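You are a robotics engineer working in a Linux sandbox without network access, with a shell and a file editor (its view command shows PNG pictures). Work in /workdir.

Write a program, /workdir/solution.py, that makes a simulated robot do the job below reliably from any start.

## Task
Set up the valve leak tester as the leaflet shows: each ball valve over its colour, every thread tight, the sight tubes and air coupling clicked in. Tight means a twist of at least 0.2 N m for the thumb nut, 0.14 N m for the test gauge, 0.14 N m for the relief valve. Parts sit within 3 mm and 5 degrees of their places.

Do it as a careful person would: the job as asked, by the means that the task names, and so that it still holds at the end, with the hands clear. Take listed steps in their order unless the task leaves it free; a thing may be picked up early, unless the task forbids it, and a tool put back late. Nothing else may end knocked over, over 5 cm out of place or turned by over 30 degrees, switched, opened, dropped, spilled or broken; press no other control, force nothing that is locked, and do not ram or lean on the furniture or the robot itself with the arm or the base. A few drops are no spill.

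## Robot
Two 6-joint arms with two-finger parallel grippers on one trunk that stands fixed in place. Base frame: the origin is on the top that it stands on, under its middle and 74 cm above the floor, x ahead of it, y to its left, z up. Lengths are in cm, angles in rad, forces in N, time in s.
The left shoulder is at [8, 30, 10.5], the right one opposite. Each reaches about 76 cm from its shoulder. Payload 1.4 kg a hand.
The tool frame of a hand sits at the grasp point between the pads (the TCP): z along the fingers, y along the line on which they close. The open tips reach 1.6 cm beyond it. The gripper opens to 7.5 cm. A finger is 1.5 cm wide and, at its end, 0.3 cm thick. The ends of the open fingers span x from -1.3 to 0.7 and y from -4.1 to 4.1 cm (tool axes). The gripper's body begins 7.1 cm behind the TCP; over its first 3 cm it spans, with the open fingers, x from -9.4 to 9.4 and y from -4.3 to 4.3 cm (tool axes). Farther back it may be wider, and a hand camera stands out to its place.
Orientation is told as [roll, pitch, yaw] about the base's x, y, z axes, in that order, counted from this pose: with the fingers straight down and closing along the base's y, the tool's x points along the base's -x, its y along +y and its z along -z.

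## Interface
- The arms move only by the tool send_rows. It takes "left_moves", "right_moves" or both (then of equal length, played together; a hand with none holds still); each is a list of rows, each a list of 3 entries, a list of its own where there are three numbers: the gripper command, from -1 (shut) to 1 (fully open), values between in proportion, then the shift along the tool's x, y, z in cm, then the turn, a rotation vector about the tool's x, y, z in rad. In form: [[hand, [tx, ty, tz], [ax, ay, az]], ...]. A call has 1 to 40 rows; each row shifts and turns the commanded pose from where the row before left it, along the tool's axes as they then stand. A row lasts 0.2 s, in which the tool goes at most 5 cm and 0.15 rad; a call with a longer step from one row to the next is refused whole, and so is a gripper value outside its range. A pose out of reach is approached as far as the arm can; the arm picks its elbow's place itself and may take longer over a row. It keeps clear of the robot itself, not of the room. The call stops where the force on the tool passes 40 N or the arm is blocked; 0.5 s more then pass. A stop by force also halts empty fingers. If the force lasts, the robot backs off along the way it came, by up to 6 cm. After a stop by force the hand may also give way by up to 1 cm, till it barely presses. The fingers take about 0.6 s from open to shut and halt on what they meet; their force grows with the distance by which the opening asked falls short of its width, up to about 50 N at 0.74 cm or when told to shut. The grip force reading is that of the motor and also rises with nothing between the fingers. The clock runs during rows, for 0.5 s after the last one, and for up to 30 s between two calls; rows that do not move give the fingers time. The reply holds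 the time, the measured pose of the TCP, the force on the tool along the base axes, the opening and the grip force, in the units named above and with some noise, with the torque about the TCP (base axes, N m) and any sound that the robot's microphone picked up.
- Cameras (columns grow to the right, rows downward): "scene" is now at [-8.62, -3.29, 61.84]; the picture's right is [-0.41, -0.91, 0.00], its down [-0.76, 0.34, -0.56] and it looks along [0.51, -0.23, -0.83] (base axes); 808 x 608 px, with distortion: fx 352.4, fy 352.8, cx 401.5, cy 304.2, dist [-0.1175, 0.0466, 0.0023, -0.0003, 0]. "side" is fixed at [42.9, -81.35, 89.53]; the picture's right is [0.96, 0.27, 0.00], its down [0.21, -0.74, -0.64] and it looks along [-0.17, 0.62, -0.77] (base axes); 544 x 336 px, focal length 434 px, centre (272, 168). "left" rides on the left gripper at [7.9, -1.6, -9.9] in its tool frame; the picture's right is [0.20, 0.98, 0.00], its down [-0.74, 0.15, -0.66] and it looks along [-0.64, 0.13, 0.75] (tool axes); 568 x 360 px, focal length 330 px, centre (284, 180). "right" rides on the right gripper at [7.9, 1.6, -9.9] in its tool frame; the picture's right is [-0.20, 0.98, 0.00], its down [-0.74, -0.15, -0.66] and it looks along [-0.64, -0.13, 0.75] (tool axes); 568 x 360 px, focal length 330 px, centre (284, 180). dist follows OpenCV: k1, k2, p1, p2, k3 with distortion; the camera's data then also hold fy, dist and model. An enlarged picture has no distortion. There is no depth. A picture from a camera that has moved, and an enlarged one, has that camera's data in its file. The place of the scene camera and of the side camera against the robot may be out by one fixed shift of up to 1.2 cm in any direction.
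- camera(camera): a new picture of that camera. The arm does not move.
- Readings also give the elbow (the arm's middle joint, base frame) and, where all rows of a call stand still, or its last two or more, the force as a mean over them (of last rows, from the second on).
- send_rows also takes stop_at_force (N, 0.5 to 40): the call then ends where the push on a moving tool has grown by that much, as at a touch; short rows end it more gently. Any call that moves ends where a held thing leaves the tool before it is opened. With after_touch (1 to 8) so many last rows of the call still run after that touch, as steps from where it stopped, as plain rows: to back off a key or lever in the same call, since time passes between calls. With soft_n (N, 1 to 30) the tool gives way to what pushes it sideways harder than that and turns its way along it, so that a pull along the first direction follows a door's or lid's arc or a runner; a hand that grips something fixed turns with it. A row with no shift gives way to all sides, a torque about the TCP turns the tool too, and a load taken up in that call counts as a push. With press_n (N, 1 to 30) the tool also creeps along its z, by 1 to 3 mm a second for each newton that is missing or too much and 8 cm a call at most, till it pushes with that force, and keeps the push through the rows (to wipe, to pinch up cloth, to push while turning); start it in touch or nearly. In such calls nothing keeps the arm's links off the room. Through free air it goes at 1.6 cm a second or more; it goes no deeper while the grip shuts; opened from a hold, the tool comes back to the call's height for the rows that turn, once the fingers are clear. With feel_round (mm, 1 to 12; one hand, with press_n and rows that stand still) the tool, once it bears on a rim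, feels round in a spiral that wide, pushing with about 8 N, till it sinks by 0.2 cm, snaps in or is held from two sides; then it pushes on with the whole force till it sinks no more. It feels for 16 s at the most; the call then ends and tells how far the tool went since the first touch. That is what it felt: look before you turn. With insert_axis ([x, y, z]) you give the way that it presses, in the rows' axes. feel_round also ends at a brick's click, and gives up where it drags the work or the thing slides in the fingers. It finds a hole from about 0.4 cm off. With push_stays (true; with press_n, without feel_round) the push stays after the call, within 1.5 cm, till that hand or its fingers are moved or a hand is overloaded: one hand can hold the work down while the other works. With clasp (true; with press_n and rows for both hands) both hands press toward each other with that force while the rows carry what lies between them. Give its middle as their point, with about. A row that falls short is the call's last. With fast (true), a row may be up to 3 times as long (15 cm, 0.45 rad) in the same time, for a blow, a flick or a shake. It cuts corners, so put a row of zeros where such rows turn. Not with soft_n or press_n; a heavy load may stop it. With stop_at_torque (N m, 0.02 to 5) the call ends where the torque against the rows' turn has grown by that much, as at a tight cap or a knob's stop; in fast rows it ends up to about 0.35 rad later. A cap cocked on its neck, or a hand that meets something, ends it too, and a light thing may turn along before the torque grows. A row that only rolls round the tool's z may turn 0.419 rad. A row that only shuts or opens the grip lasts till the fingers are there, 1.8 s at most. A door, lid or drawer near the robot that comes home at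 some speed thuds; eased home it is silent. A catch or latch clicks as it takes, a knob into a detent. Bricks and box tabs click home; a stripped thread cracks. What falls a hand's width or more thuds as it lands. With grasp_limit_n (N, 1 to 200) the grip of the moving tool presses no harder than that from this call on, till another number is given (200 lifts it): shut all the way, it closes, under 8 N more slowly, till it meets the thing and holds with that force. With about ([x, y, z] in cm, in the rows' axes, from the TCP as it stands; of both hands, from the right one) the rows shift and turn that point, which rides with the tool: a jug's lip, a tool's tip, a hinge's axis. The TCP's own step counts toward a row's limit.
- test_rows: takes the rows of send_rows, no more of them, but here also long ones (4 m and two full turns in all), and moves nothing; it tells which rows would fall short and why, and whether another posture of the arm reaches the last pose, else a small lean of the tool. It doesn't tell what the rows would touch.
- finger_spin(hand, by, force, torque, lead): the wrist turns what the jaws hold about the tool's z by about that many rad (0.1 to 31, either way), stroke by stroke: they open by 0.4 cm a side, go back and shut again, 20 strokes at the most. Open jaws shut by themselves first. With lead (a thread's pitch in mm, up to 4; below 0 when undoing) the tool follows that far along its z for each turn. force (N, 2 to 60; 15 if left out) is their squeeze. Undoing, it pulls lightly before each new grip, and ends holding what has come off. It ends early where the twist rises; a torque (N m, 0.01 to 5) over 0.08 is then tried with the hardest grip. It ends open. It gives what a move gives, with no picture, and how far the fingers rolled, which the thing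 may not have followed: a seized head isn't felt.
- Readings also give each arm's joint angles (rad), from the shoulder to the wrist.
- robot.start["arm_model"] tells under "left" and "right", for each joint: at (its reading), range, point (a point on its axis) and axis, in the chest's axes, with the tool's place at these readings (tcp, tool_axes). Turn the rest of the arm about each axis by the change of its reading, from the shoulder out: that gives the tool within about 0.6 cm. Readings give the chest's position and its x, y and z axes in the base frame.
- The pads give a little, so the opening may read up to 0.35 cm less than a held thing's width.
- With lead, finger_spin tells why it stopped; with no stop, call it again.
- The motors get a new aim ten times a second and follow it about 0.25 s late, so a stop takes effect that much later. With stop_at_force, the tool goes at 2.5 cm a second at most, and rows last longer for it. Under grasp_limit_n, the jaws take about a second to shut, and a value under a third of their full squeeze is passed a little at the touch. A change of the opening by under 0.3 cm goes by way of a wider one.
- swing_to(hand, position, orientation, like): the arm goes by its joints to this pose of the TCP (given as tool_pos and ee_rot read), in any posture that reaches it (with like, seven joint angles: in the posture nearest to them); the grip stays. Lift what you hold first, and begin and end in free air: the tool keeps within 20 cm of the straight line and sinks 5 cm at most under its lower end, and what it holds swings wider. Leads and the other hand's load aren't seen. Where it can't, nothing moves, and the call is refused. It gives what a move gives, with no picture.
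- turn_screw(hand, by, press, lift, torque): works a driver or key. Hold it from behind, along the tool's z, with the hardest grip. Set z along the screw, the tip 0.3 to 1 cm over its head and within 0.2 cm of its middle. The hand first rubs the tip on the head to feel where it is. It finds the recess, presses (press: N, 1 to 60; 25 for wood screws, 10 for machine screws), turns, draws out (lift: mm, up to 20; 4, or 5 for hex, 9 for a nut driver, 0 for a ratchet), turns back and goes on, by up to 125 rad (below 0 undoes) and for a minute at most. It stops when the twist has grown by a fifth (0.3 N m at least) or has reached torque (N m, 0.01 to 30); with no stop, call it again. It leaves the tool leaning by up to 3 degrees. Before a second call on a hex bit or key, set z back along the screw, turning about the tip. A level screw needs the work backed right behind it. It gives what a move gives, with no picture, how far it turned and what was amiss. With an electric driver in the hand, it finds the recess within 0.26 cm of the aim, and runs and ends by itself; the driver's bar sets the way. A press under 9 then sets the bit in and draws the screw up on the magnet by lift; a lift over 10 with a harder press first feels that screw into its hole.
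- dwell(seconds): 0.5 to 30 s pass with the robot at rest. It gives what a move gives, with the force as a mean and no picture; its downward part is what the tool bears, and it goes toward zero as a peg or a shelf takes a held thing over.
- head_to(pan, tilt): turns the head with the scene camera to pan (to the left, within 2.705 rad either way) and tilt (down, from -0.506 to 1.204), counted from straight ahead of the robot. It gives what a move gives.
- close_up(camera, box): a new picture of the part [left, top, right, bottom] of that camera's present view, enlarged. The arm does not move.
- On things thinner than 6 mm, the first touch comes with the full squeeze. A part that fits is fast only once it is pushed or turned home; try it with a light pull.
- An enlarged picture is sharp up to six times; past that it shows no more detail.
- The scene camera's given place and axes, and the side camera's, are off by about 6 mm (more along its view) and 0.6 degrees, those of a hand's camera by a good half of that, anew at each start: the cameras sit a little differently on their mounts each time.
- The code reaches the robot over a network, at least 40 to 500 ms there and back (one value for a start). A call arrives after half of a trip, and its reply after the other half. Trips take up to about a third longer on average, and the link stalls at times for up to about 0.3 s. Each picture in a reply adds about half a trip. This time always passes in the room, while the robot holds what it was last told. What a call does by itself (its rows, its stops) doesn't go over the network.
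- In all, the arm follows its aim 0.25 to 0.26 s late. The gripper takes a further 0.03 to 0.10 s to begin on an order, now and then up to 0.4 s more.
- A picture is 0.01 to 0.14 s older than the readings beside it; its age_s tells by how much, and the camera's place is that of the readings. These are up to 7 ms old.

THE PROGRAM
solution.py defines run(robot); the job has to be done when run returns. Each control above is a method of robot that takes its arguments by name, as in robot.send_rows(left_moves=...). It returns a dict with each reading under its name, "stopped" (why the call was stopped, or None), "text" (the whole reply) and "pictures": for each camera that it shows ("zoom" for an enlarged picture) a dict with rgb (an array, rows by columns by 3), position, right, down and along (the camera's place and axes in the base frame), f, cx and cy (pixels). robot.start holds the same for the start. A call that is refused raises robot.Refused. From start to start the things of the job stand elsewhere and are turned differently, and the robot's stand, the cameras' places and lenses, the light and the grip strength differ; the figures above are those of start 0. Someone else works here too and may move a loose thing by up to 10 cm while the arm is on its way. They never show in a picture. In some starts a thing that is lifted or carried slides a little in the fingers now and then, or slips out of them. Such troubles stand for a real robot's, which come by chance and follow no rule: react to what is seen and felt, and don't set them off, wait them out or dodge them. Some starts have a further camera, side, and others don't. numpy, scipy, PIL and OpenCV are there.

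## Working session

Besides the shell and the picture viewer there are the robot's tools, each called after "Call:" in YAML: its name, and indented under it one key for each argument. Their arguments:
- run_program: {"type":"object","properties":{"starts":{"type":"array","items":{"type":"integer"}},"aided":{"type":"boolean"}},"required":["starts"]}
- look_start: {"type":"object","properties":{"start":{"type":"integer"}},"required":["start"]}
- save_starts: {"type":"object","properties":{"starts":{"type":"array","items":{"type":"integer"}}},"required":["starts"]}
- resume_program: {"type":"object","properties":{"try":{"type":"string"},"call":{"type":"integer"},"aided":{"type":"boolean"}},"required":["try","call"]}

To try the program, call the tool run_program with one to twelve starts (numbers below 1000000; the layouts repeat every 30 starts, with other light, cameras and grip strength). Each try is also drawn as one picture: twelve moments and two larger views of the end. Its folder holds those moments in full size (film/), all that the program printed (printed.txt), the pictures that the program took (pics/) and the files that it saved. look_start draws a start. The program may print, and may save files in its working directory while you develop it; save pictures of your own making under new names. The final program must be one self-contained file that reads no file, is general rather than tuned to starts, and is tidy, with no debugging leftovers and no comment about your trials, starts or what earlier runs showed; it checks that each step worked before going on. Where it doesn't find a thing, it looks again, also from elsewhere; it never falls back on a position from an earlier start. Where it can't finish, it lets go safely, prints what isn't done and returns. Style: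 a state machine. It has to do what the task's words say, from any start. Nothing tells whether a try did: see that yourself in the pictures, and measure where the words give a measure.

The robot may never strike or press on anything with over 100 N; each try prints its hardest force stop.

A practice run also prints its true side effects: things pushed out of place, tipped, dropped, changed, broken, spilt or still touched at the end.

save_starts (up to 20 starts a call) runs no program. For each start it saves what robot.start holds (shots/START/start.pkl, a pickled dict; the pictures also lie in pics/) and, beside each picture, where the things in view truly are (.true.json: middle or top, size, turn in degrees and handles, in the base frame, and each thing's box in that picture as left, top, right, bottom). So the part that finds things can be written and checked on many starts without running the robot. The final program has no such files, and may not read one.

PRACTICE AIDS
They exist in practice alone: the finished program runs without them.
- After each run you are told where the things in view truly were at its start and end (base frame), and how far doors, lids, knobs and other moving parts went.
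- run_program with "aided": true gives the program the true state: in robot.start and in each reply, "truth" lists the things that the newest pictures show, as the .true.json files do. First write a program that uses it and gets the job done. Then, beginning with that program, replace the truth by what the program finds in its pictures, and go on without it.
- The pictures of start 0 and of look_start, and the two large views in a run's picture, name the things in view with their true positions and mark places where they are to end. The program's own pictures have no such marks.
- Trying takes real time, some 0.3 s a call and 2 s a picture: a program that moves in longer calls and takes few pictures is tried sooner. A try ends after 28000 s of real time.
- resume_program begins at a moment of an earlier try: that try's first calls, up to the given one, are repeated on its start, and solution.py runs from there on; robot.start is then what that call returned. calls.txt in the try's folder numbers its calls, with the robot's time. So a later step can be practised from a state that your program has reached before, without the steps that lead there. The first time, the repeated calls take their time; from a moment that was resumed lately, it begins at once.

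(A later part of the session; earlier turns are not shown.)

```bash
cd /workdir; sed -n 1,260p src/g_job.py
```

```text
# ---------------------------------------------------------------- the bench

POCKETS = [(x, y) for x in (-4.6, 0, 4.6) for y in (-2.3, 2.3)]
AWAY = np.array([-200, 0, 0])
SQUARES = np.array([(x + .65, -2.83, -.9) for x in HOLES])


@dataclass(eq=False)
class Kind:
    """A kind of part and how it is handled; heights are counted from the shoulder on which it sits."""
    model: object
    colour: int
    width: float            # between the fingers
    tips: float             # height of the fingertips
    top: float
    lead_in: float          # height over its seat at which it first touches
    rest: float = 0.        # height over its seat at which it comes to rest, not yet screwed or clicked in
    squeeze: float = 30.
    spare: float = .7       # gap to each open finger
    weight: float = 0.
    pitch: float = 0.
    twist: float = 0.       # N m that count as tight
    clicks: bool = False
    leans: tuple = ()       # angles from upright at which it lies still on its side
    foot: tuple = ()        # width and fingertips' height of a second hold, near its lower end


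KINDS = {'valve': Kind(valve_shape, ANY_VALVE, 1.3, .55, 1.7, 1.7, leans=(1.08, 2.08), foot=(1.16, -1.6)),
         'plate': Kind(plate_shape, RED, 4.4, .15, 1.2, 3., squeeze=60, spare=.5, weight=2.8),
         'nut': Kind(nut_shape, BRASS, 2.75, .5, 1.5, 1.75, rest=.7, pitch=.125, twist=.2, leans=(1.57,)),
         'gauge': Kind(gauge_shape, BLACK, 4.2, 1.1, 2.8, 1.05, rest=.28, pitch=.09, twist=.14, leans=(.84, 1.57)),
         'relief valve': Kind(relief_shape, BRASS, 2.6, 1.3, 3.05, 1.05, rest=.28, pitch=.09, twist=.14, leans=(1.24, 1.57)),
         'coupling': Kind(coupling_shape, BLUE, 1.7, .7, 2.45, 1.1, rest=.75, clicks=True, leans=(1.57,)),
         'tube': Kind(tube_shape, BLUE, 2.05, 3.2, 5.3, 1.3, rest=.3, spare=.55, clicks=True, leans=(1.62,),
                      foot=(2.55, -.2))}


class Part(Node):
    """A thing that has to go to a seat on the manifold."""

    def __init__(self, world, name, parent, local):
        self.kind = KINDS[name]
        super().__init__(world, name, parent, local, SEATED, self.kind.model())
        self.votes = np.zeros(len(VALVE_COLOURS))
        self.fallen, self.lost_at = False, None

    @property
    def colour(self):
        return list(VALVE_COLOURS)[self.votes.argmax()] if self.name == 'valve' else self.kind.colour

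    def middle(self):
        return apply(self.pose(), self.shape.middle())

    def lose(self):
        """From now on it may lie anywhere near here, in any attitude."""
        if self.place()[0] > AWAY[0]:
            self.lost_at = self.place()
        self.fallen = True
        self.shape.spots[self.shape.spots[:, 6] == ANY_VALVE, 6] = self.colour
        self.put(None, frame(AWAY), FIXED)


class Room:
    """What the hand has to keep clear of, as things stand: points on all things, and the solids to lie on."""

    def __init__(self, bench, skip=None):
        things = [(node.shape, node.pose()) for node in bench.world.nodes
                  if node.shape and node.parent is not bench.arm.tool and node is not skip]
        self.points = np.vstack([apply(pose, shape.bumps) for shape, pose in things])
        self.planes = np.array([planes @ inverse(pose) for shape, pose in things for planes in shape.blocks])

    def ground_gap(self, points):
        gaps = np.einsum('spk,nk->nsp', self.planes[..., :3], points) + self.planes[..., 3]
        return np.minimum(gaps.max(2).min(1), points[:, 2])

    def ground_under(self, points):
        ground = points * [1, 1, 0]
        for height in np.arange(.25, 4.5, .5):
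            ground[self.ground_gap(points * [1, 1, 0] + height * UP) < 0, 2] = height + .25
        return ground


class Bench:
    """What is known of the things on the bench, and the means to look at them."""

    def __init__(self, robot):
        self.robot, self.world = robot, World()
        self.mats, self.scene_given = {}, None
        self.scene_camera = Node(self.world, 'scene camera', None, frame(), FIXED)
        self.manifold = Node(self.world, 'manifold', None, frame(AWAY + BLOCK_TOP * UP), FIXED, manifold_shape())
        self.plate = Part(self.world, 'plate', None, frame(AWAY + 1.2 * UP))
        self.nuts = [Part(self.world, 'nut', None, frame(AWAY)) for _ in STUDS]
        self.trays = [self.new_tray('valve tray', (6.8, 4.4, 2.3), POCKETS, ['valve'] * 6),
                      self.new_tray('tube tray', (6.8, 4.4, 1.6), POCKETS, ['tube'] * 6),
                      self.new_tray('fitting tray', (6.6, 1.7, 1.7), [(-5, 0), (0, 0), (5, 0)],
                                    ['relief valve', 'gauge', 'coupling'])]
        self.parts = [node for node in self.world.nodes if isinstance(node, Part)]
        self.strip = np.zeros((6, len(VALVE_COLOURS)))
        view = self.view_of('scene', robot.start['pictures']['scene'])
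        place = search(view, self.manifold, (30, 0), 55, .6, 36)[0][1][:3, 3]
        self.arm = Arm(robot, 'left' if place[1] > 0 else 'right', self.world)
        self.heading = self.arm.kinematics.bearing(place)
        self.middle = self.arm.kinematics.around(self.heading, 15, 0)
        self.cells = self.middle + np.mgrid[-65:66, -65:66, 0:1].reshape(3, -1).T
        self.scene_view, self.mat_maps = view, []
        self.walls = np.zeros((0, 3))

    def new_tray(self, name, size, pockets, parts):
        tray = Node(self.world, name, None, frame(AWAY + size[2] * UP), FIXED, tray_shape(*size, pockets))
        for pocket, part in zip(pockets, parts):
            Part(self.world, part, tray, frame([*pocket, 0]))
        return tray

    def view_of(self, camera, picture, whole=True):
        if whole and camera not in self.mats:
            colour = mat_colour(picture['rgb'])
            if colour is not None:
                self.mats[camera] = colour
        given = View.given_pose(picture)
        if camera == 'scene':
            if self.scene_given is None or np.abs(given - self.scene_given).max() > .02:
                self.scene_given = given
                self.scene_camera.put(None, given, (.8, .8, 1., .01, .01, .01))
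            eye = self.scene_camera
        else:
            self.arm.tool.set_joints(self.arm.kinematics.solve(given @ inverse(self.arm.given_mount)), self.arm.sides)
            eye = self.arm.camera
        return View(picture, self.mats.get(camera, self.mats['scene']), eye)

    def look(self, camera=None):
        camera = camera or self.arm.hand
        view = self.view_of(camera, self.robot.camera(camera=camera)['pictures'][camera])
        if camera == 'scene':
            self.note_cover(view)
        else:
            self.world.fit(view, list(self.arm.fingers.values()), .65)
        return view

    def look_closer(self, view, centre, size):
        """An enlarged picture of what lies within a size around a point."""
        camera = 'scene' if view.eye is self.scene_camera else self.arm.hand
        depth = apply(inverse(view.eye.pose()), centre)[2]
        half = np.minimum(view.size / view.size[0] * max(size * view.focal / depth, view.size[0] / 6), view.size) / 2
        middle = np.clip(view.project(centre), half, view.size - half)
        box = [int(value) for value in (*(middle - half), *(middle + half))]
        return self.view_of(camera, self.robot.close_up(camera=camera, box=box)['pictures']['zoom'], whole=False)

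    def shown(self, view, points):
        return view.contains(view.project(points)) & unhidden(self.world.screens(view.eye), view.eye.place(), points)

    def note_cover(self, view):
        self.mat_maps = self.mat_maps[-9:] + [(view.colours[MAT] > .3, self.world.screens(view.eye))]

    def cover(self):
        """In which cells the scene camera has seen the bare mat, and in which something else."""
        pixels = self.scene_view.project(self.cells)
        inside = np.flatnonzero(self.scene_view.contains(pixels))
        bare, covered = np.zeros((2, len(self.cells)), bool)
        for mat_map, screens in self.mat_maps:
            shown = inside[unhidden(screens, self.scene_camera.place(), self.cells[inside])]
            column, row = pixels[shown].round().astype(int).T
            bare[shown] |= mat_map[row, column]
            covered[shown] |= ~mat_map[row, column]
        return bare, covered

    def raise_walls(self):
        """Whatever covers the mat and is no known thing is taken to be a bin that grows taller towards its back."""
        known = [node for node in self.world.nodes if node.shape and node.name != 'forearm']
        bare, covered = self.cover()
        foreign = covered & ~bare & (norm(self.cells - self.arm.kinematics.base * [1, 1, 0]) > 14)
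        foreign &= unhidden([(node.shape, inverse(node.pose())) for node in known], self.scene_camera.place(), self.cells)
        grid = cv2.morphologyEx(foreign.reshape(131, 131).astype(np.uint8), cv2.MORPH_OPEN, np.ones((7, 7)))
        cells = self.cells[grid.ravel() > 0]
        cells = cells[(cells[:, :2].round() % 2 == 0).all(1)]
        before = cells[:, None] - np.arange(1, 9)[:, None] * self.manifold.pose()[:3, 1] - self.cells[0]
        rows, columns, _ = np.moveaxis(before.round().astype(int).clip(0, 130), 2, 0)
        tops = 7 + 1.5 * grid[rows, columns].cumprod(1).sum(1)
        self.walls = np.vstack([cells[tops >= height] + height * UP for height in (3, 7, 10, 13, 16, 19)])

    def clearings(self, count=3):
        """Places within easy reach where the mat is bare all round."""
        kinematics, points = self.arm.kinematics, Room(self).points[::5]
        space = cv2.distanceTransform(self.cover()[0].reshape(131, 131).astype(np.uint8), cv2.DIST_L2, 5).ravel()
        near = (space > 3) & (np.abs(norm((self.cells - kinematics.base)[:, :2]) - 30) < 10) & (norm(self.cells - self.middle) < 36)
        cells, places = self.cells[near], []
        space = np.minimum(space[near] + 2, norm(cells[:, None, :2] - points[:, :2]).min(1)).clip(None, 13)
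        while len(places) < count and space.max(initial=0) > 5:
            places.append(cells[(space - .03 * norm(cells - self.manifold.place())).argmax()])
            space = np.minimum(space, norm(cells - places[-1]) / 1.5)
        return places

    def fit(self, view, thing, least=.6, anew=False):
        """Fits a thing and what sits on it, and notes the colours that show."""
        match = self.world.fit(view, thing.family(), least, anew=anew)
        if match and thing is self.manifold:
            self.read_strip(view)
        for valve in thing.family() if match else ():
            if valve.name == 'valve':
                pixels = self.world.sights(view, [valve])[0].spot_pixels()[0]
                valve.votes += [view.colour_at(pixels, colour).sum() / 16 for colour in VALVE_COLOURS]
        return match

    def read_strip(self, view):
        pose, eye = self.manifold.pose(), view.eye.place()
        for square, votes in zip(SQUARES, self.strip):
            points = apply(pose, square + np.mgrid[-1:2, 0:1, -1:2].reshape(3, -1).T * .25)
            fineness = unit(points[4] - eye) @ pose[:3, 1] * view.focal / norm(points[4] - eye)
            pixels = view.project(points[self.shown(view, points)])
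            if fineness > 2.5 and len(pixels) > 5:
                votes += [min(fineness / 4, 1) * view.colour_at(pixels, colour).mean() for colour in VALVE_COLOURS]

    def take_best(self, view, thing, poses, doubt):
        """Puts a thing at the one of these first guesses from which it fits best."""
        matches = []
        for pose in poses:
            thing.put(None, pose, doubt)
            matches.append(self.world.fit(view, [thing], keep=False))
        thing.put(None, poses[np.argmax(matches)], doubt)

    def spot(self, view, thing):
        """Searches a view for a loose thing and confirms it by its edges."""
        before, small = thing.local, thing.name == 'nut'
        for member in thing.family():
            member.votes = np.zeros(len(VALVE_COLOURS))
        others = np.array([apply(part.pose(), 1.5 * UP) for part in self.parts if part not in thing.family()])
        thing.put(None, shifted(before, AWAY), FIXED)
        for score, pose in search(view, thing, self.middle, 55, .3 if small else .4, 1 if small else 72):
            ray = unit(apply(pose, 1.5 * UP) - view.eye.place())
            if score < .6 or small and norm(np.cross(others - view.eye.place(), ray)).min() < 2.2:
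                continue
            thing.put(None, pose, ROUGHLY_PLACED)
            if self.world.sights(view, [thing])[0].share < (.6 if thing is self.manifold else .8 if thing is self.plate else .4):
                continue
            size = 2.6 * norm(thing.shape.spots[:, :2]).max() + 7
            close = self.look_closer(view, pose[:3, 3], size) if view.eye is self.scene_camera else view
            if thing is self.manifold:
                self.take_best(close, thing, [pose, pose @ frame(axes=rot_z(PI))], ROUGHLY_PLACED)
            if thing is self.plate and self.world.fit(close, [thing], .5, keep=False):
                self.take_best(close, thing, [pose @ frame([3.6 * i, 0, 0]) for i in range(-2, 3)], ROUGHLY_PLACED)
            if self.fit(close, thing, .78 if thing is self.plate else .68, anew=True):
                if thing is not self.manifold:
                    thing.loosen((.3, .3, .5, .005, .005, 0))
                return True
        thing.put(None, before, ROUGHLY_PLACED)
        return False

    def clues(self, view, part, near, cell=.3, count=100):
        """Places where a patch of the part's colour shows that no other thing accounts for, the likeliest first."""
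        patches = view.colours[part.colour].copy()
        for other in self.parts:
            seen = apply(inverse(view.eye.pose()) @ other.pose(), other.shape.bumps)
            if other is not part and other.colour == part.colour and seen[:, 2].min() > 3:
                hull = cv2.convexHull(view.pixels(seen).astype(np.int32))
                cv2.polylines(cv2.fillConvexPoly(patches, hull, 0), [hull], True, 0, 5)
        cells = Room(self, part).ground_under(near + np.mgrid[-count:count, -count:count, 0:1].reshape(3, -1).T * cell) + UP
        pixels = view.project(cells).astype(np.float32)
        shown = cv2.remap(patches, *pixels.T.reshape(2, 2 * count, -1), cv2.INTER_LINEAR).ravel()
        shown[shown > 0] *= self.shown(view, cells[shown > 0])
```

```bash
cd /workdir; sed -n 260,520p src/g_job.py
```

```text
        shown[shown > 0] *= self.shown(view, cells[shown > 0])
        size = min(part.shape.radius(), 4) / cell
        fine, wide = (cv2.GaussianBlur(shown.reshape(2 * count, -1), (0, 0), share * size) for share in (.6, 1.8))
        strength = (fine - 1.5 * wide).clip(0)
        peaks = (strength == cv2.dilate(strength, np.ones((int(2 * size) + 1,) * 2))) & (strength > .025)
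        places = cells[peaks.ravel()]
        places = places[np.argsort((12 + norm((places - near)[:, :2])) / np.sqrt(strength[peaks]))]
        return [place for place in places if norm(self.walls[:, :2] - place[:2]).min(initial=9) > 1.5]

    def recognise(self, view, part, place, guesses=()):
        """Tries a fallen part in all attitudes at a place; returns the enlarged view, and matches with their poses."""
        long = part.name == 'plate'
        close = self.look_closer(view, place, 48 if long else 19)
        views = [close.shrunk(place, fineness) for fineness in ((5, 10, 20) if long else (9, 17, 30))]
        part.put(None, frame(AWAY), FIXED)
        for shrunk in views:
            self.blank_others(shrunk, part)
        reach, poses = 10 if long else 1.2 + .45 * np.ptp(part.shape.bumps[:, 2]), list(guesses)
        for ways, count in zip(attitudes(part), (4, 11)):
            poses += likely_poses(views[0], part, place, reach, ways, count)
        found = [self.world.polished(views, part, pose) for pose in poses]
        part.put(None, frame(AWAY), FIXED)
        others = np.array([other.middle() for other in self.parts if other is not part and other.name != 'plate'])
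        room = Room(self, part)

        def oddness(pose):
            hovering = abs(room.ground_gap(apply(pose, part.shape.bumps)).min())
            return .008 * lean_of(pose) + np.clip(.04 * (hovering - .8), 0, .07)
        return views[-1], [(match - oddness(pose), pose) for match, pose in found
                           if long or norm(others - apply(pose, part.shape.middle())).min() > 1.4]

    def blank_others(self, view, part):
        """Takes a part's colour out of a view where other parts account for it."""
        others = [other for other in self.parts if other is not part and other.colour == part.colour]
        for sight in self.world.sights(view, others):
            radius = .3 * view.focal / norm(sight.thing.middle() - view.eye.place())
            for pixel in sight.spot_pixels()[0].round().astype(int):
                cv2.circle(view.colours[part.colour], pixel.tolist(), int(radius + .5), 0, -1)


# ---------------------------------------------------------------- ways and grips

YAWS = np.radians(np.arange(-180, 180, 10))
TILTS = (0, .15, -.15, .3, -.3, .45, -.45, .6, -.6, .75, .9)


@dataclass
class Grip:
    pose: np.ndarray        # the tool in the frame of the part
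    width: float
    opening: float
    cost: float = 0.


def grip_on(part, tilt=0., offset=0., turn=0., hold=None):
    width, tips = hold or (part.kind.width, part.kind.tips)
    axes = rot_z(turn) @ rot_y(-tilt) @ FINGERS_DOWN
    opening = width + 2 * part.kind.spare
    if part.fallen and part.name == 'valve' and not hold:
        tips += .2
    pads = np.array([offset, 0, tips + .5 * abs(np.sin(tilt)) + .5 * abs(np.cos(tilt))])
    if part.fallen and part.name != 'plate' and part.parent is None:
        opening = max(opening, 2 * part.shape.radius() + .75)
    return Grip(frame(pads - (FINGERTIP - .5) * axes[:, 2], axes), width, opening, 6 * abs(tilt) + offset ** 2)


class Planner:
    """Chooses poses that keep the wide gripper clear of the robot and of the things."""

    def __init__(self, bench):
        self.bench, self.arm, self.kinematics = bench, bench.arm, bench.arm.kinematics
        self.goal, self.shunned = frame(AWAY), []

    def ill_luck(self, pose):
        """A cost for going again where something has gone wrong in this step."""
        return 5 * sum(norm(pose[:2, 3] - other[:2, 3]) < 2.5 and norm(pose[:3, :3] - other[:3, :3]).max() < .45
                       for other in self.shunned)

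    def wall_gap(self, pose, opening):
        walls = self.bench.walls[norm(self.bench.walls[:, :2] - pose[:2, 3]) < 20]
        return self.arm.body_gap(pose, opening, np.c_[walls, np.ones(len(walls))]) if len(walls) else 9.

    def awkwardness(self, pose, opening, room):
        """A cost for standing here: high near the robot, near other things and near the joints' ends."""
        arm = self.arm
        margin = self.kinematics.margin(arm.tool.joints_for(pose, np.zeros(6))) if pose[2, 2] < -.4 else 0
        if margin < arm.JOINT_MARGIN + .01:
            return np.inf
        fingers, body = (room.ground_gap(apply(pose, corners)).min() for corners in arm.corners(opening))
        cost = 10 * max(.2 - margin, 0) + 4 * max(2.5 - arm.robot_gap(pose, opening), 0) ** 2
        cost += 40 * max(.15 - fingers, 0) + 20 * max(1.3 - body, 0) ** 2 + 2 * max(1.5 - self.wall_gap(pose, opening), 0)
        points = room.points[norm(room.points[:, :2] - pose[:2, 3]) < 18]
        if len(points):
            cost += 20 * max(.6 - arm.finger_gap(pose, opening, points), 0)
            cost += 8 * max(1.5 - arm.body_gap(pose, opening, np.c_[points, np.zeros(len(points))]), 0) ** 2
        return cost

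    def stances(self, part, pose):
        """The poses that are the same to a part as this one, with their costs, the cheapest first."""
        if part.name == 'plate':
            return [(0, pose)]
        turned = [(yaw, tipped_to(pose[:3, 2]) @ rot_z(self.kinematics.bearing(pose[:3, 3]) + yaw)) for yaw in YAWS]
        return sorted(((.4 * abs(yaw) + 30 * axes[2, 1] ** 2, frame(pose[:3, 3], axes))
                       for yaw, axes in turned if abs(axes[2, 1]) < .45), key=lambda option: option[0])

    def best_stance(self, part, stances, grip, room):
        """The least cost of holding a part in one of these stances and of rising from there, and that stance."""
        best, rise = (np.inf, None), max(part.kind.top - part.kind.tips, part.kind.lead_in) + .6
        for cost, stance in stances:
            if cost < best[0]:
                cost += self.awkwardness(stance @ grip.pose, grip.opening, room) + self.ill_luck(stance @ grip.pose)
            if cost < best[0]:
                cost += .5 * self.awkwardness(shifted(stance @ grip.pose, rise * UP), grip.opening, room)
            if cost < best[0]:
                best = (cost, stance)
        return best

    def grips(self, part):
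        """The ways to hold a part; a fallen one may need any in which the fingers miss its wider portions."""
        if part.name == 'plate':
            return [grip_on(part, *way) for way in product(TILTS, (0, -1, 1, -2, 2), (0, PI))]
        if not part.fallen:
            return [grip_on(part, tilt) for tilt in TILTS]
        bumps = part.shape.bumps
        grips = [grip_on(part, tilt, hold=hold) for tilt, hold in product(np.arange(-31, 32) * .1, {None, part.kind.foot or None})]
        return [grip for grip in grips if self.arm.finger_gap(
            grip.pose, grip.width, np.vstack([bumps[np.abs(bumps[:, 1]) > grip.width / 2 + .1], AWAY])) > .1]

    def rests(self, part, most_lean):
        """Poses in which a part can be stood or laid on the mat."""
        leans = [lean for lean in part.kind.leans if lean < most_lean]
        ways = [np.eye(3)] + [rot_z(yaw) @ rot_y(lean) for yaw in YAWS[::4] for lean in leans]
        return [frame(place - (part.shape.bumps @ axes[2]).min() * UP, axes)
                for place in self.bench.clearings() for axes in ways]

    def best_way(self, part, seat):
        """The grip, the stance for taking the part, and a pose to lay it down in first if no one grip will do."""
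        room, grips = Room(self.bench, part), self.grips(part)
        stations = [part.pose(), seat]
        if part.fallen and part.kind.leans:
            stations += self.rests(part, lean_of(part.pose()) + .2)
        stances = [self.stances(part, station) for station in stations]
        costs = np.array([[self.best_stance(part, some, grip, room)[0] for grip in grips] for some in stances])
        costs[1] += [grip.cost for grip in grips]
        costs[2:] += [.1 * grip.cost + 2 for grip in grips]
        moves = (costs[:, None] + costs).min(2)
        onward = np.where(np.arange(len(stations)) == 1, 0, np.inf)
        for _ in range(2):
            onward[2:] = (moves + onward).min(1)[2:]
        goal = (moves[0] + onward).argmin()
        if (moves[0] + onward)[goal] > (90 if part.fallen else 1000):
            raise Setback(f'the {part.name} is out of reach')
        grip = grips[(costs[0] + costs[goal]).argmin()]
        return grip, self.best_stance(part, stances[0], grip, room)[1], stations[goal] if goal > 1 else None

    def round_part(self, part, yaw):
        """The tool's pose for turning an upright part, at a yaw from the outward direction."""
        place = part.place() + .1 * UP
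        return frame(place, rot_z(self.kinematics.bearing(place) + yaw)) @ grip_on(part).pose

    def stroke(self, part):
        """The first and the last yaw of the longest free clockwise turn round a part."""
        yaws, room = np.linspace(1.9, -1.9, 39), Room(self.bench, part)
        costs = np.array([self.awkwardness(self.round_part(part, yaw), grip_on(part).opening, room) for yaw in yaws])
        for allowed in (2, 5, 9, 14):
            runs = np.flatnonzero(np.diff(np.r_[0, costs < allowed, 0])).reshape(-1, 2)
            first, last = max(runs, key=np.diff, default=(0, 0))
            if last - first > 10:
                return yaws[first], yaws[last - 1]
        raise Setback(f'there is no room to turn the {part.name}')

    def vantage(self, points, facing, yaw, width, heights, screens):
        """A pose, with about this yaw, from which the hand's camera sees most of these points well."""
        arm, kinematics, options = self.arm, self.kinematics, []
        bearings = kinematics.bearing(points.mean(0)) + np.linspace(-1.4, 1.4, 15)
        for bearing, distance, height, turn in product(bearings, range(12, 48, 5), heights, YAWS[8:29:2]):
            pose = kinematics.pose(kinematics.around(bearing, distance, height), turn)
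            camera = pose @ arm.camera.local
            seen, rays = apply(inverse(camera), points), camera[:3, 3] - points
            inside = (np.abs(seen[:, 0]) < .78 * seen[:, 2]) & (np.abs(seen[:, 1] + .08 * seen[:, 2]) < .4 * seen[:, 2])
            worth = inside * np.sqrt((16 * rays @ facing / norm(rays) ** 2).clip(0, 1))
            options.append((20 * (1 - worth.mean()) + 2 * abs(turn - yaw), pose, worth))
        room, best = Room(self.bench), (np.inf, None)
        for cost, pose, worth in sorted(options, key=lambda option: option[0]):
            if cost < best[0]:
                own = [(Balls(arm.balls(kinematics.solve(pose))[0]), frame())]
                own += [(finger.shape, inverse(pose @ frame([0, side * width / 2, 0]))) for side, finger in arm.fingers.items()]
                cost += 20 * (worth * ~unhidden(own + screens, apply(pose, arm.camera.local[:3, 3]), points)).mean()
            if cost < best[0]:
                cost += 3 * self.awkwardness(pose, width, room) + self.ill_luck(pose)
                best = min(best, (cost, pose), key=lambda option: option[0])
        if best[0] == np.inf:
            raise Setback('there is no place to look from')
        return best[1]

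    def travel(self, pose, width=None, speed=1.):
        """Up, across at a height that clears everything on the way, and down."""
        arm, kinematics, self.goal = self.arm, self.kinematics, pose
        start, carried = arm.planned, [node for node in self.bench.parts if node.parent is arm.tool]
        ends = [(kinematics.bearing(end[:3, 3]), kinematics.distance(end[:3, 3])) for end in (start, pose)]
        track = np.array([kinematics.around(*polar, 0) for polar in np.linspace(*ends, 40)])
        points = Room(self.bench).points
        aside = norm(points[:, None, :2] - track[:, :2]).min(1)
        hull = np.vstack([*arm.corners(arm.read('opening'))] + [apply(part.local, part.shape.bumps) for part in carried])
        hull = np.vstack([hull @ between(start, pose, share)[:3, :3].T for share in (0, .5, 1)])
        for berth in (4.7, .7) if carried else (4.7,):
            under = np.where(aside < norm(hull[:, :2])[:, None] + berth, points[:, 2], 2).max(1)
            height = (under + 1.2 - hull[:, 2]).max() + sum(.1 * part.shape.radius() for part in carried)
            if kinematics.distance(pose[:3, 3]) > 20 or arm.reaches(shifted(pose, max(height - pose[2, 3], 0) * UP)):
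                break
        if start[2, 3] < height - .3:
            arm.plan_line(shifted(start, (height - start[2, 3]) * UP), speed, lean=True)
        arm.width = arm.width if width is None else width
        over = arm.leaned(shifted(pose, max(height - pose[2, 3], 0) * UP))
        arm.plan(self.way_across(arm.planned, over), speed)
        if over[2, 3] > pose[2, 3] + .01:
            arm.plan([arm.leaned(between(shifted(pose, (over[2, 3] - pose[2, 3]) * UP), pose, share))
                      for share in (.25, .5, .75)] + [pose], .7 * speed)
        arm.go()

    def way_across(self, start, end):
        """Poses on a curve round the arm's base, bulging out or in where the hand would near the robot or a bin."""
        arm, kinematics, plate = self.arm, self.kinematics, self.bench.plate
        first, last = kinematics.solve(start), kinematics.solve(end)
        count = int(np.abs(last - first).max() / .12) + 2
        opening = max(arm.width, arm.read('opening'))

        def gaps(pose):
            own, wall = arm.robot_gap(pose, opening), self.wall_gap(pose, opening)
            if plate.parent is arm.tool:
                rim = apply(pose @ plate.local, plate.shape.bumps[:58])
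                own = min(own, norm(rim[:, :2] - kinematics.base[:2]).min() - 5.5, norm(rim[:, :2]).min() - 6)
                wall = min(wall, norm(rim[::4, None] - self.bench.walls).min(initial=9) - 1.5)
            return np.array([own, wall])
        wanted = np.minimum(gaps(start), gaps(end)).clip(None, 2.)
        ways = []
        for bulge in (0, -3, 3, -6, 6, -9, 9, -12):
            poses = []
            for share in np.arange(1, count) / count:
                pose = kinematics.forward(first + share * (last - first))
                pose[2, 3] = start[2, 3] + share * (end[2, 3] - start[2, 3])
                outward = rot_z(kinematics.bearing(pose[:3, 3]))[:, 0]
                poses.append(shifted(pose, bulge * min(4 * share, 4 - 4 * share, 1) * outward))
            try:
                poses = [arm.leaned(pose) for pose in poses]
            except Setback:
                continue
            ways.append((max(((wanted - gaps(pose)) * [1, .6]).max() for pose in poses), poses))
            if ways[-1][0] < .3:
                break
        if not ways:
            raise Setback('there is no way across')
        return min(ways, key=lambda way: way[0])[1] + [end]
```

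```bash
cd /workdir; sed -n 1,290p src/h_job.py
```

```text
# ---------------------------------------------------------------- the job

PLATE_TOP = FLANGE + PLATE_THICKNESS
WASHER = .09


class Seat:
    """A place on the manifold and the part that goes there."""

    def __init__(self, label, name, *place):
        self.label, self.name, self.local = label, name, frame(np.add(place, (0, .03, 0)))
        self.part = None


class Job:
    """The state machine.  Each state does one thing, checks it and returns the next state."""
    SETBACKS_PER_STEP = 12

    def __init__(self, robot):
        self.bench = Bench(robot)
        self.robot, self.arm, self.world = robot, self.bench.arm, self.bench.world
        self.planner = Planner(self.bench)
        self.valve_seats = [Seat(f'ball valve {i + 1}', 'valve', x, 0, 0) for i, x in enumerate(HOLES)]
        left, right = (Seat(f'thumb nut {i + 1}', 'nut', x, 0, PLATE_TOP) for i, x in enumerate(STUDS))
        gauge, relief = (Seat(name, name, *PORTS[name], WASHER) for name in ('gauge', 'relief valve'))
        clicked = [Seat('air coupling', 'coupling', *PORTS['coupling'], 0)]
        clicked += [Seat(f'sight tube {i + 1}', 'tube', x, 0, PLATE_TOP) for i, x in enumerate(HOLES)]
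        self.outer_seats = [left, right, gauge, relief, *clicked]
        # The plate rocks on the valves, so both nuts come down on it before either is tightened.
        self.steps = [(self.survey, None), (self.calibrate, None), (self.find_the_rest, None), (self.read_colours, None),
                      *[(self.place, seat) for seat in self.valve_seats],
                      (self.place, Seat('clamp plate', 'plate', 0, 0, FLANGE)),
                      *[(state, seat) for seat in (left, right) for state in (self.place, self.run_down)],
                      (self.tighten, right), (self.tighten, left),
                      *[(state, seat) for seat in (gauge, relief) for state in (self.place, self.run_down, self.tighten)],
                      *[(self.place, seat) for seat in clicked],
                      (self.park, None), (self.inspect, None)]
        self.unseen = [self.bench.manifold, self.bench.plate, *self.bench.trays, *self.bench.nuts]
        self.grip = self.stance = self.rest = None
        self.setbacks, self.catches, self.idle_twists = 0, 0, []

    @property
    def step(self):
        return self.steps[0][0]

    @property
    def seat(self):
        return self.steps[0][1]

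    @property
    def part(self):
        return self.seat and self.seat.part

    def run(self):
        state = self.step
        while state:
            if self.setbacks >= self.SETBACKS_PER_STEP:
                self.give_up()
                break
            try:
                state = state()
            except (Setback, self.robot.Refused) as trouble:
                print(f'Setback: {trouble}.')
                self.setbacks += 1
                state = self.recover
        for state, seat in self.steps:
            print('Not done:', state.__name__.replace('_', ' '), seat.label if seat else '')
        if not self.steps:
            print('The leak tester is set up.')

    def next_step(self):
        self.steps.pop(0)
        self.setbacks, self.catches, self.planner.shunned = 0, 0, []
        return self.step if self.steps else None

    # ------------------------------------------------------------ looking

    def lookouts(self):
        """Places round the arm's base from which the hand sees the bench and leaves it free to the scene camera."""
        kinematics, room = self.arm.kinematics, Room(self.bench)
        poses = [kinematics.pose(kinematics.around(self.bench.heading + turn * kinematics.side, 22, 15))
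                 for turn in (1, -1, 0, 1.6, -1.6, .5, -.5)]
        return [pose for pose in poses if self.planner.awkwardness(pose, self.arm.width, room) < 4]

    def tour(self):
        """Pauses where the arm stands, and then at one lookout after the other."""
        yield
        for pose in self.lookouts():
            self.planner.travel(pose)
            yield

    def look_from(self, yaw, points, facing=UP, width=FULL_OPENING, heights=(10.5, 14.5), screens=()):
        self.planner.travel(self.planner.vantage(points, facing, yaw, width, heights, list(screens)), width)
        return self.bench.look()

    def look_round(self, yaw, place, radius, heights=(10.5, 14.5)):
        """A picture of the surroundings of a place, from where other things hide little of them."""
        others = [(node.shape, inverse(node.pose())) for node in self.world.nodes
                  if node.shape and node.name not in ('finger', 'forearm', 'upper arm') and node is not self.part]
        points = place + np.vstack([ring(share * radius, 0, count=8)[0] for share in (.3, 1)])
        view = self.look_from(yaw, points, heights=heights, screens=others)
        self.bench.fit(view, self.bench.manifold)
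        return view

    def see_manifold(self, yaw, points, facing=UP, width=FULL_OPENING):
        bench, pose = self.bench, self.bench.manifold.pose()
        view = self.look_from(yaw, apply(pose, points), pose[:3, :3] @ facing, width)
        return bench.fit(view, bench.manifold, .65) or bench.spot(view, bench.manifold)

    def still_there(self):
        """Looks whether the loose part stands where it was, and refines its place."""
        owner = self.part.parent or self.part
        owner.loosen((.15, .15, .12, .003, .003, .01))
        view, least = self.bench.look(), .48 if self.part.fallen else .62
        return self.bench.fit(view, owner, least) and self.world.rate(view, [self.part])[0] > least - .12

    def look_at_held(self):
        """Measures how the part sits in the fingers, where it may have slid, and where its seat is."""
        view, part = self.bench.look(), self.part
        if not self.holding():
            raise Setback(f'the {part.name} has slipped out of the fingers')
        long = part.name == 'plate'
        part.loosen((.03, .01, .03, .005, .01, .003 * long))
        steady, covariance = self.world.fit(view, [part], .4, keep=False), self.world.covariance.copy()
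        part.loosen((.5, .02, .5, .02, .2, .02 * long))
        if self.world.fit(view, [part], keep=False) < max(steady + .06, .66):
            self.world.covariance = covariance
        self.world.fit(view, [part])
        self.bench.fit(view, self.bench.manifold)

    def seated_height(self, view=None):
        """Measures how high the part stands over its seat; endless if it is not seen upright there."""
        view, part = view or self.bench.look(), self.part
        self.bench.fit(view, self.bench.manifold) or self.world.fit(view, [part])
        offset = part.local[:3, 3] - self.seat.local[:3, 3]
        if self.world.rate(view, [part])[0] < .5 or norm(offset[:2]) > .25 or lean_of(part.local) > .07:
            return np.inf
        return offset[2]

    def sits_well(self, view=None):
        """Looks afresh whether the part has come to rest on its seat."""
        part = self.part
        rest = part.kind.rest if part.kind.pitch and self.step in (self.place, self.run_down) else 0
        height = rest if self.step == self.place else np.clip(part.local[2, 3] - self.seat.local[2, 3], 0, rest)
        part.put(self.bench.manifold, shifted(self.seat.local, height * UP), (.1, .1, .15, .02, .02, 0))
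        return self.seated_height(view) < rest + .25

    # ------------------------------------------------------------ small moves

    def seat_pose(self):
        return self.bench.manifold.pose() @ self.seat.local

    def tool_over_seat(self, height):
        """The tool's pose that stands the held part upright at a height over its seat."""
        return shifted(self.seat_pose() @ self.stance, height * UP) @ inverse(self.part.local)

    def tool_over_part(self, gap):
        """The tool's pose straight above its grip, with the fingertips higher than the part by a gap."""
        pose = self.part.pose() @ self.grip.pose
        top = apply(self.part.pose(), self.part.shape.bumps)[:, 2].max()
        return shifted(pose, (top + gap - apply(pose, self.arm.corners(self.grip.opening)[0])[:, 2].min()) * UP)

    def height(self):
        return (self.part.place() - self.seat_pose()[:3, 3])[2]

    def bring_to(self, height, free=False):
        self.arm.plan_line(self.tool_over_seat(height), .3)
        self.arm.go(free)

    def rise(self, by):
        self.arm.plan_line(shifted(self.arm.pose(), by * UP), .6, lean=True)
        self.arm.go()

    def holding(self):
        return self.arm.width == 0 and -.45 < self.arm.read('opening') - self.grip.width < .25

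    def grasp(self, squeeze):
        self.arm.set_width(0, grasp_limit_n=squeeze)
        if not self.holding():
            raise Setback(f'the fingers missed the {self.part.name}')

    def held_stance(self, pose):
        """The cost and the stance in which the part, as it sits in the fingers, is best brought to a pose."""
        grip = Grip(inverse(self.part.local), self.grip.width, self.grip.opening)
        return self.planner.best_stance(self.part, self.planner.stances(self.part, pose), grip, Room(self.bench))

    def reach_round(self, yaw):
        """Brings the open fingers down round the seated part."""
        arm, part = self.arm, self.part
        self.grip, above = grip_on(part), (part.kind.top - part.kind.tips + .8) * UP
        self.planner.travel(arm.leaned(shifted(self.planner.round_part(part, yaw), above)), self.grip.opening)
        if self.seated_height() == np.inf:
            raise Setback(f'the {part.name} is not seen on its seat')
        arm.settle(arm.leaned(shifted(self.planner.round_part(part, yaw), above)), .4)
        arm.plan_line(self.planner.round_part(part, yaw), .5, lean=True)
        arm.go()

    def turn(self, start, end):
        yaws = np.linspace(start, end, int(abs(end - start) / .1) + 2)[1:]
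        self.arm.plan([self.planner.round_part(self.part, yaw) for yaw in yaws])
        self.arm.go(free=self.arm.width > 0)
        return self.arm.read('moment')[2]

    def stop_and_feel(self):
        self.arm.rows, self.arm.aim_known = [], False
        self.arm.take(self.robot.dwell(seconds=1))

    # ------------------------------------------------------------ states: getting to know the bench

    def survey(self):
        bench = self.bench
        for _ in self.tour():
            view = bench.look('scene')
            self.unseen = [thing for thing in self.unseen if not bench.spot(view, thing)]
            if bench.manifold not in self.unseen:
                bench.raise_walls()
                return self.next_step
        raise Setback('the manifold is not to be seen')

    def calibrate(self):
        """Looks at the manifold from three postures, which shows the errors of the arm's readings."""
        points = self.bench.manifold.shape.spots[:, :3]
        views = ((0, points, 7.5), (1.4, points[points[:, 0] < 3], 4.5), (-1.4, points[points[:, 0] > -3], 2.))
        if sum(bool(self.see_manifold(yaw, some, UP, width)) for yaw, some, width in views) < 2:
            raise Setback('the hand camera does not see the manifold')
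        return self.next_step

    def find_the_rest(self):
        if not self.spot_unseen():
            raise Setback(f'the {self.unseen[0].name} is not to be seen')
        self.bench.raise_walls()
        return self.next_step

    def spot_unseen(self):
        for _ in self.tour():
            for camera in (self.arm.hand, 'scene') if self.unseen else ():
                view = self.bench.look(camera)
                self.unseen = [thing for thing in self.unseen if not self.bench.spot(view, thing)]
            if not self.unseen:
                return True
        return False

    def read_colours(self):
        for yaw in (0, 1.5, -1.5, .7, -.7):
            unread = SQUARES[self.bench.strip.max(1) < .7]
            if len(unread):
                self.see_manifold(yaw, unread[:1] if self.setbacks else unread, np.array([0, -1., 0]))
        if (self.bench.strip.max(1) < .4).sum() > 1:
            raise Setback('the colours on the manifold cannot be read')
        return self.next_step

    # ------------------------------------------------------------ states: a part from its place to its seat

    def choose(self):
        """The loose part for this seat: one that has fallen, the valve of its colour, else the nearest."""
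        if self.part and self.part.fallen:
            return self.part
        loose = [part for part in self.bench.parts if part.name == self.seat.name and part.parent is not self.bench.manifold]
        loose.sort(key=lambda part: norm(part.place() - self.seat_pose()[:3, 3]))
        if self.seat.name != 'valve':
            return loose[0]
        squares = self.bench.strip[self.valve_seats.index(self.seat):] + .02
        valves = np.array([valve.votes for valve in loose]) + .02
        alike = (squares / squares.sum(1, keepdims=True)) @ (valves / valves.sum(1, keepdims=True)).T
        return loose[linear_sum_assignment(alike.round(1), maximize=True)[1][0]]

    def place(self):
        """Chooses a part and takes the open hand over it."""
        self.seat.part = part = self.choose()
        if part.name == 'plate' and part.pose()[:3, 0] @ self.seat_pose()[:3, 0] < 0:
            part.local = part.local @ frame(axes=rot_z(PI))
        self.grip, stance, self.rest = self.planner.best_way(part, self.seat_pose())
        part.local = part.local @ inverse(part.pose()) @ stance
        self.planner.travel(self.tool_over_part(.8), self.grip.opening)
        if not self.still_there():
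            return self.look_for
        return self.pick_up if self.choose().colour == part.colour else self.place

    def pick_up(self):
        arm, part, kind = self.arm, self.part, self.part.kind
        arm.settle(self.tool_over_part(.5), .6)
        arm.plan_line(self.tool_over_part(.5), .5)
        arm.plan_line(part.pose() @ self.grip.pose, .5)
        arm.go()
        self.still_there()
        arm.settle(part.pose() @ self.grip.pose, .2)
        self.grasp(kind.squeeze)
        local = inverse(arm.pose()) @ part.pose()
```

```bash
cd /workdir; sed -n 290,570p src/h_job.py
```

```text
        local = inverse(arm.pose()) @ part.pose()
        if part.fallen:
            local[:3, :3] = self.grip.pose[:3, :3].T
        local[1, 3] = 0
        part.put(arm.tool, local, (.1, .03, .08, .015, .03 + .04 * part.fallen, .015 * (part.name == 'plate' or part.fallen)))
        arm.load_point, arm.sounds = local[:3, 3], ''
        arm.plan_load(-kind.weight, 2)
        self.rise(min(kind.lead_in, 1.7) + .8)
        self.look_at_held()
        return self.carry if self.rest is None else self.lay_down

    def carry(self):
        kind = self.part.kind
        cost, stance = self.held_stance(self.seat_pose())
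        if cost > 60 and kind.leans:
            self.rest = None
            return self.lay_down
        if cost == np.inf:
            raise Setback(f'the {self.part.name} sits askew in the fingers')
        self.stance = inverse(self.seat_pose()) @ stance
        self.planner.travel(self.arm.leaned(self.tool_over_seat(kind.lead_in + 1.2)), speed=.6 if kind.weight else 1)
        self.look_at_held()
        return self.align

    def align(self):
        kind = self.part.kind
        self.bring_to(kind.lead_in + .4, free=not self.catches)
        self.look_at_held()
        self.arm.settle(self.tool_over_seat(kind.lead_in + .2), .12, self.part.local[:3, 3])
        return self.insert

    def insert(self):
        """Lowers the part by short steps, so that the soft arm pushes only gently where it catches."""
        kind = self.part.kind
        self.arm.sounds = ''
        while self.height() > kind.rest + .15:
            before = self.height()
            self.bring_to(max(before - .65, kind.rest - .2))
            if kind.weight:
                self.look_at_held()
            if self.height() > before - .12 or lean_of(self.part.pose()) > (.04 if kind.weight else .12):
                self.catches += 1
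                if self.catches % 5 == 0:
                    raise Setback(f'the {self.part.name} does not go in')
                return self.align
        return self.click if kind.clicks else self.let_go

    def click(self):
        """Pushes harder step by step until the catch is heard."""
        for force in (4, 9, 14, 19, 24):
            if 'snap' not in self.arm.sounds:
                self.arm.plan_load(force, 1)
                self.bring_to(max(self.height() - .25, -.1))
        if 'snap' not in self.arm.sounds:
            raise Setback(f'the {self.part.name} has not clicked in')
        self.arm.plan_load(2, 2)
        self.bring_to(self.height())
        return self.let_go

    def let_go(self):
        arm, part, kind = self.arm, self.part, self.part.kind
        if kind.weight:
            arm.plan_load(0, 3)
            arm.go(free=False)
        arm.set_width(self.grip.opening)
        arm.load = 0
        part.put(self.bench.manifold, self.seat.local, SEATED)
        self.rise(kind.top - kind.tips + 1)
        if not self.sits_well() or 'pop' in arm.sounds:
            raise Setback(f'the {part.name} is not seen to sit well')
        return self.next_step

    # ------------------------------------------------------------ states: threads

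    def run_down(self):
        """Spins the part down its thread, stroke by stroke, until it all but touches."""
        arm, part, kind = self.arm, self.part, self.part.kind
        first, last = self.planner.stroke(part)
        self.reach_round(first)
        expected = np.inf
        for _ in range(int(2 * kind.rest / kind.pitch * 2 * PI / (first - last)) + 3):
            height = self.seated_height()
            if height == np.inf:
                raise Setback(f'the {part.name} is not seen on its seat')
            angle = min((height - .02) / kind.pitch * 2 * PI, first - last)
            if angle < .6 or expected < height < .1:
                return self.next_step
            expected = height - .4 * angle / (2 * PI) * kind.pitch
            self.grasp(14)
            self.idle_twists.append(self.turn(first, first - angle))
            arm.set_width(self.grip.opening)
            part.local[2, 3] -= angle / (2 * PI) * kind.pitch
            part.loosen((0, 0, .03, 0, 0, 0))
            self.turn(first - angle, first)
        raise Setback(f'the {part.name} does not take its thread')

    def tighten(self):
        """Turns on in small steps until the twist, beyond the joints' friction, is twice what is asked."""
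        arm, kind = self.arm, self.part.kind
        friction = np.median(self.idle_twists)
        first, last = self.planner.stroke(self.part)
        self.reach_round(first)
        for _ in range(int(16 / (first - last)) + 1):
            self.grasp(200)
            yaw, twist = first, .1
            while yaw > last and twist < 2 * kind.twist:
                step = min(.07 if twist > .06 else .25, yaw - last + .01)
                twist, yaw = self.turn(yaw, yaw - step) - friction, yaw - step
            arm.set_width(self.grip.opening)
            if twist >= 2 * kind.twist:
                break
            self.turn(yaw, first)
        self.rise(kind.top - kind.tips + 1)
        self.part.loosen((0, 0, .1, 0, 0, 0))
        if self.seated_height() > .15 or twist < 2 * kind.twist:
            raise Setback(f'the {self.part.name} does not come tight')
        return self.next_step

    # ------------------------------------------------------------ states: when something has gone wrong

    def recover(self):
        """Gets the hand clear and decides where to take the step up again."""
        arm, part = self.arm, self.part
        self.planner.shunned.append(self.planner.goal)
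        self.planner.goal = frame(AWAY)
        self.stop_and_feel()
        if not part:
            return self.step
        if part.parent is arm.tool and self.holding():
            arm.load = -part.kind.weight
            self.rise(np.clip(part.kind.lead_in + 1.2 - self.height(), .5, 4))
            self.look_at_held()
            return self.lay_down if self.rest is not None or part.kind.leans and self.setbacks % 3 == 0 else self.carry
        if part.parent is arm.tool:
            part.lose()
        arm.load = 0
        if self.grip and arm.width < self.grip.opening:
            arm.set_width(self.grip.opening)
        if arm.pose()[2, 3] < 13:
            self.rise(3)
        if part.parent is self.bench.manifold:
            return self.verify
        if part.fallen:
            part.lose()
        return self.search if part.fallen else self.place

    def verify(self):
        """Looks from other sides whether a part sits on its seat; if not, it has to be fitted anew."""
        part = self.part
        for yaw in (1.2, -1.2, 0) if 'pop' not in self.arm.sounds else ():
            if self.sits_well(self.look_round(yaw, part.middle() + part.kind.top / 2 * UP, min(part.shape.radius() + 1, 9))):
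                return self.next_step if self.step in (self.place, self.verify) else self.step
        order = [self.place, self.run_down, self.tighten, self.verify] if part.kind.pitch else [self.place, self.verify]
        self.steps[:0] = [(state, self.seat) for state in order[:order.index(self.step)]]
        part.lose()
        return self.search

    def look_for(self):
        """A loose thing is not where it was: someone has moved it, or it has been knocked out of its place."""
        self.setbacks += 1
        self.unseen = [self.part.parent or self.part]
        if not self.part.fallen and self.setbacks < 4 and self.spot_unseen():
            return self.place
        self.part.lose()
        return self.search

    def search(self):
        """Looks for a lost part round where it was last known, and then from all the lookouts."""
        bench, part = self.bench, self.part
        near = Room(bench).ground_under(part.lost_at[None])[0] + UP

        def views():
            for yaw in np.roll((1.2, -1.2, 0), self.setbacks):
                yield self.look_round(yaw, near, 8, heights=(14.5,))
                yield bench.look('scene')
            for _ in self.tour():
                yield bench.look()
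                yield bench.look('scene')
        for view in views():
            if view.eye is bench.scene_camera:
                bench.fit(view, bench.manifold)
            for place in bench.clues(view, part, near)[:2]:
                match, pose = max(bench.recognise(view, part, place)[1], key=lambda pair: pair[0], default=(0, None))
                if match > .56:
                    part.put(None, pose, FALLEN)
                    return self.study
        raise Setback(f'the {part.name} is not to be found')

    def study(self):
        """Looks at a fallen part from side after side until the pictures agree on how it lies."""
        part, sightings, guesses = self.part, [], [self.part.pose()]

        def support(pose):
            return np.mean([max([match for match, other in found if alike(part, pose, other)] + [.5]) for found in sightings])
        for count, yaw in enumerate((1.2, -1.2, .2, -1.8, 1.8), 1):
            middle = part.middle()
            view = self.look_round(yaw, middle, min(part.shape.radius() + 2, 9))
            close, found = self.bench.recognise(view, part, middle, guesses)
            sightings.append(found)
            poses = sorted((pose for some in sightings[::-1] for _, pose in some), key=support, reverse=True)
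            guesses = [poses[0], next((pose for pose in poses if not alike(part, pose, poses[0])), poses[0])]
            match, pose = self.world.polished([close], part, guesses[0])
            part.put(None, pose if match > .57 else guesses[0], (3, 3, 3, .06, .06, .06))
            lead = support(guesses[0]) - support(guesses[1])
            if count > 1 and min(match, support(guesses[0])) > .57 and lead > .012 * (5 - count) - .001:
                self.world.accept(self.world.refine(close, [part]))
                return self.place
            if count > 1 and support(guesses[0]) < .54:
                break
        raise Setback(f'it is not clear how the {part.name} lies')

    def lay_down(self):
        """Puts the part down on the mat, so that it can be gripped anew."""
        arm, part = self.arm, self.part
        self.setbacks += 1
        options = [(*self.held_stance(rest), 4 * lean_of(rest))
                   for rest in (self.planner.rests(part, PI) if self.rest is None else [self.rest])]
        cost, stance, _ = min(options, key=lambda option: option[0] + option[2], default=(np.inf, None, 0))
        self.rest = None
        if cost == np.inf:
            raise Setback(f'there is no place to lay the {part.name} down')
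        self.planner.travel(arm.leaned(shifted(stance, 1.5 * UP) @ inverse(part.local)))
        self.look_at_held()
        for height in np.arange(.5, -1, -.25):
            arm.plan_line(shifted(stance, height * UP) @ inverse(part.local), .3)
            arm.go(free=False)
            if height < .1 and part.place()[2] > stance[2, 3] + height + .12:
                break
        arm.set_width(max(self.grip.opening, 2 * part.shape.radius() + .75))
        part.fallen = True
        part.put(None, stance, FALLEN)
        self.rise(np.ptp(part.shape.bumps @ stance[2, :3]) + 1)
        return self.study

    def give_up(self):
        """Puts down what the hand holds and takes it clear, as far as that can be done."""
        for move in (self.stop_and_feel, self.put_away, lambda: self.arm.set_width(max(self.arm.width, 5.5)),
                     lambda: self.rise(5), self.withdraw):
            try:
                move()
            except (Setback, self.robot.Refused) as trouble:
                print(f'Setback: {trouble}.')

    def put_away(self):
        """Sets a held part down on the mat or, failing that, on what lies under it."""
        part = self.part
        if part and part.parent is self.arm.tool and self.holding():
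            if part.kind.leans:
                self.lay_down()
            else:
                points = apply(part.pose(), part.shape.bumps)
                self.rise(-(points - Room(self.bench).ground_under(points))[:, 2].min())

    # ------------------------------------------------------------ states: the end

    def withdraw(self):
        poses = self.lookouts()
        if poses:
            self.planner.travel(poses[0])
        else:
            self.rise(6)

    def park(self):
        self.withdraw()
        return self.next_step

    def inspect(self):
        """Looks the finished tester over; a part that does not seem to be in its seat is looked into."""
        bench = self.bench
        view = bench.look_closer(bench.look('scene'), apply(bench.manifold.pose(), [0, 2, 2]), 50)
        if bench.fit(view, bench.manifold):
            ratings = [(self.world.rate(view, [seat.part]), seat) for seat in self.outer_seats]
            doubtful = [(self.verify, seat) for (edges, _, count), seat in ratings if count > 40 and edges < .45]
            self.steps += doubtful + [(self.park, None)] * bool(doubtful)
        return self.next_step


def run(robot):
    Job(robot).run()
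```

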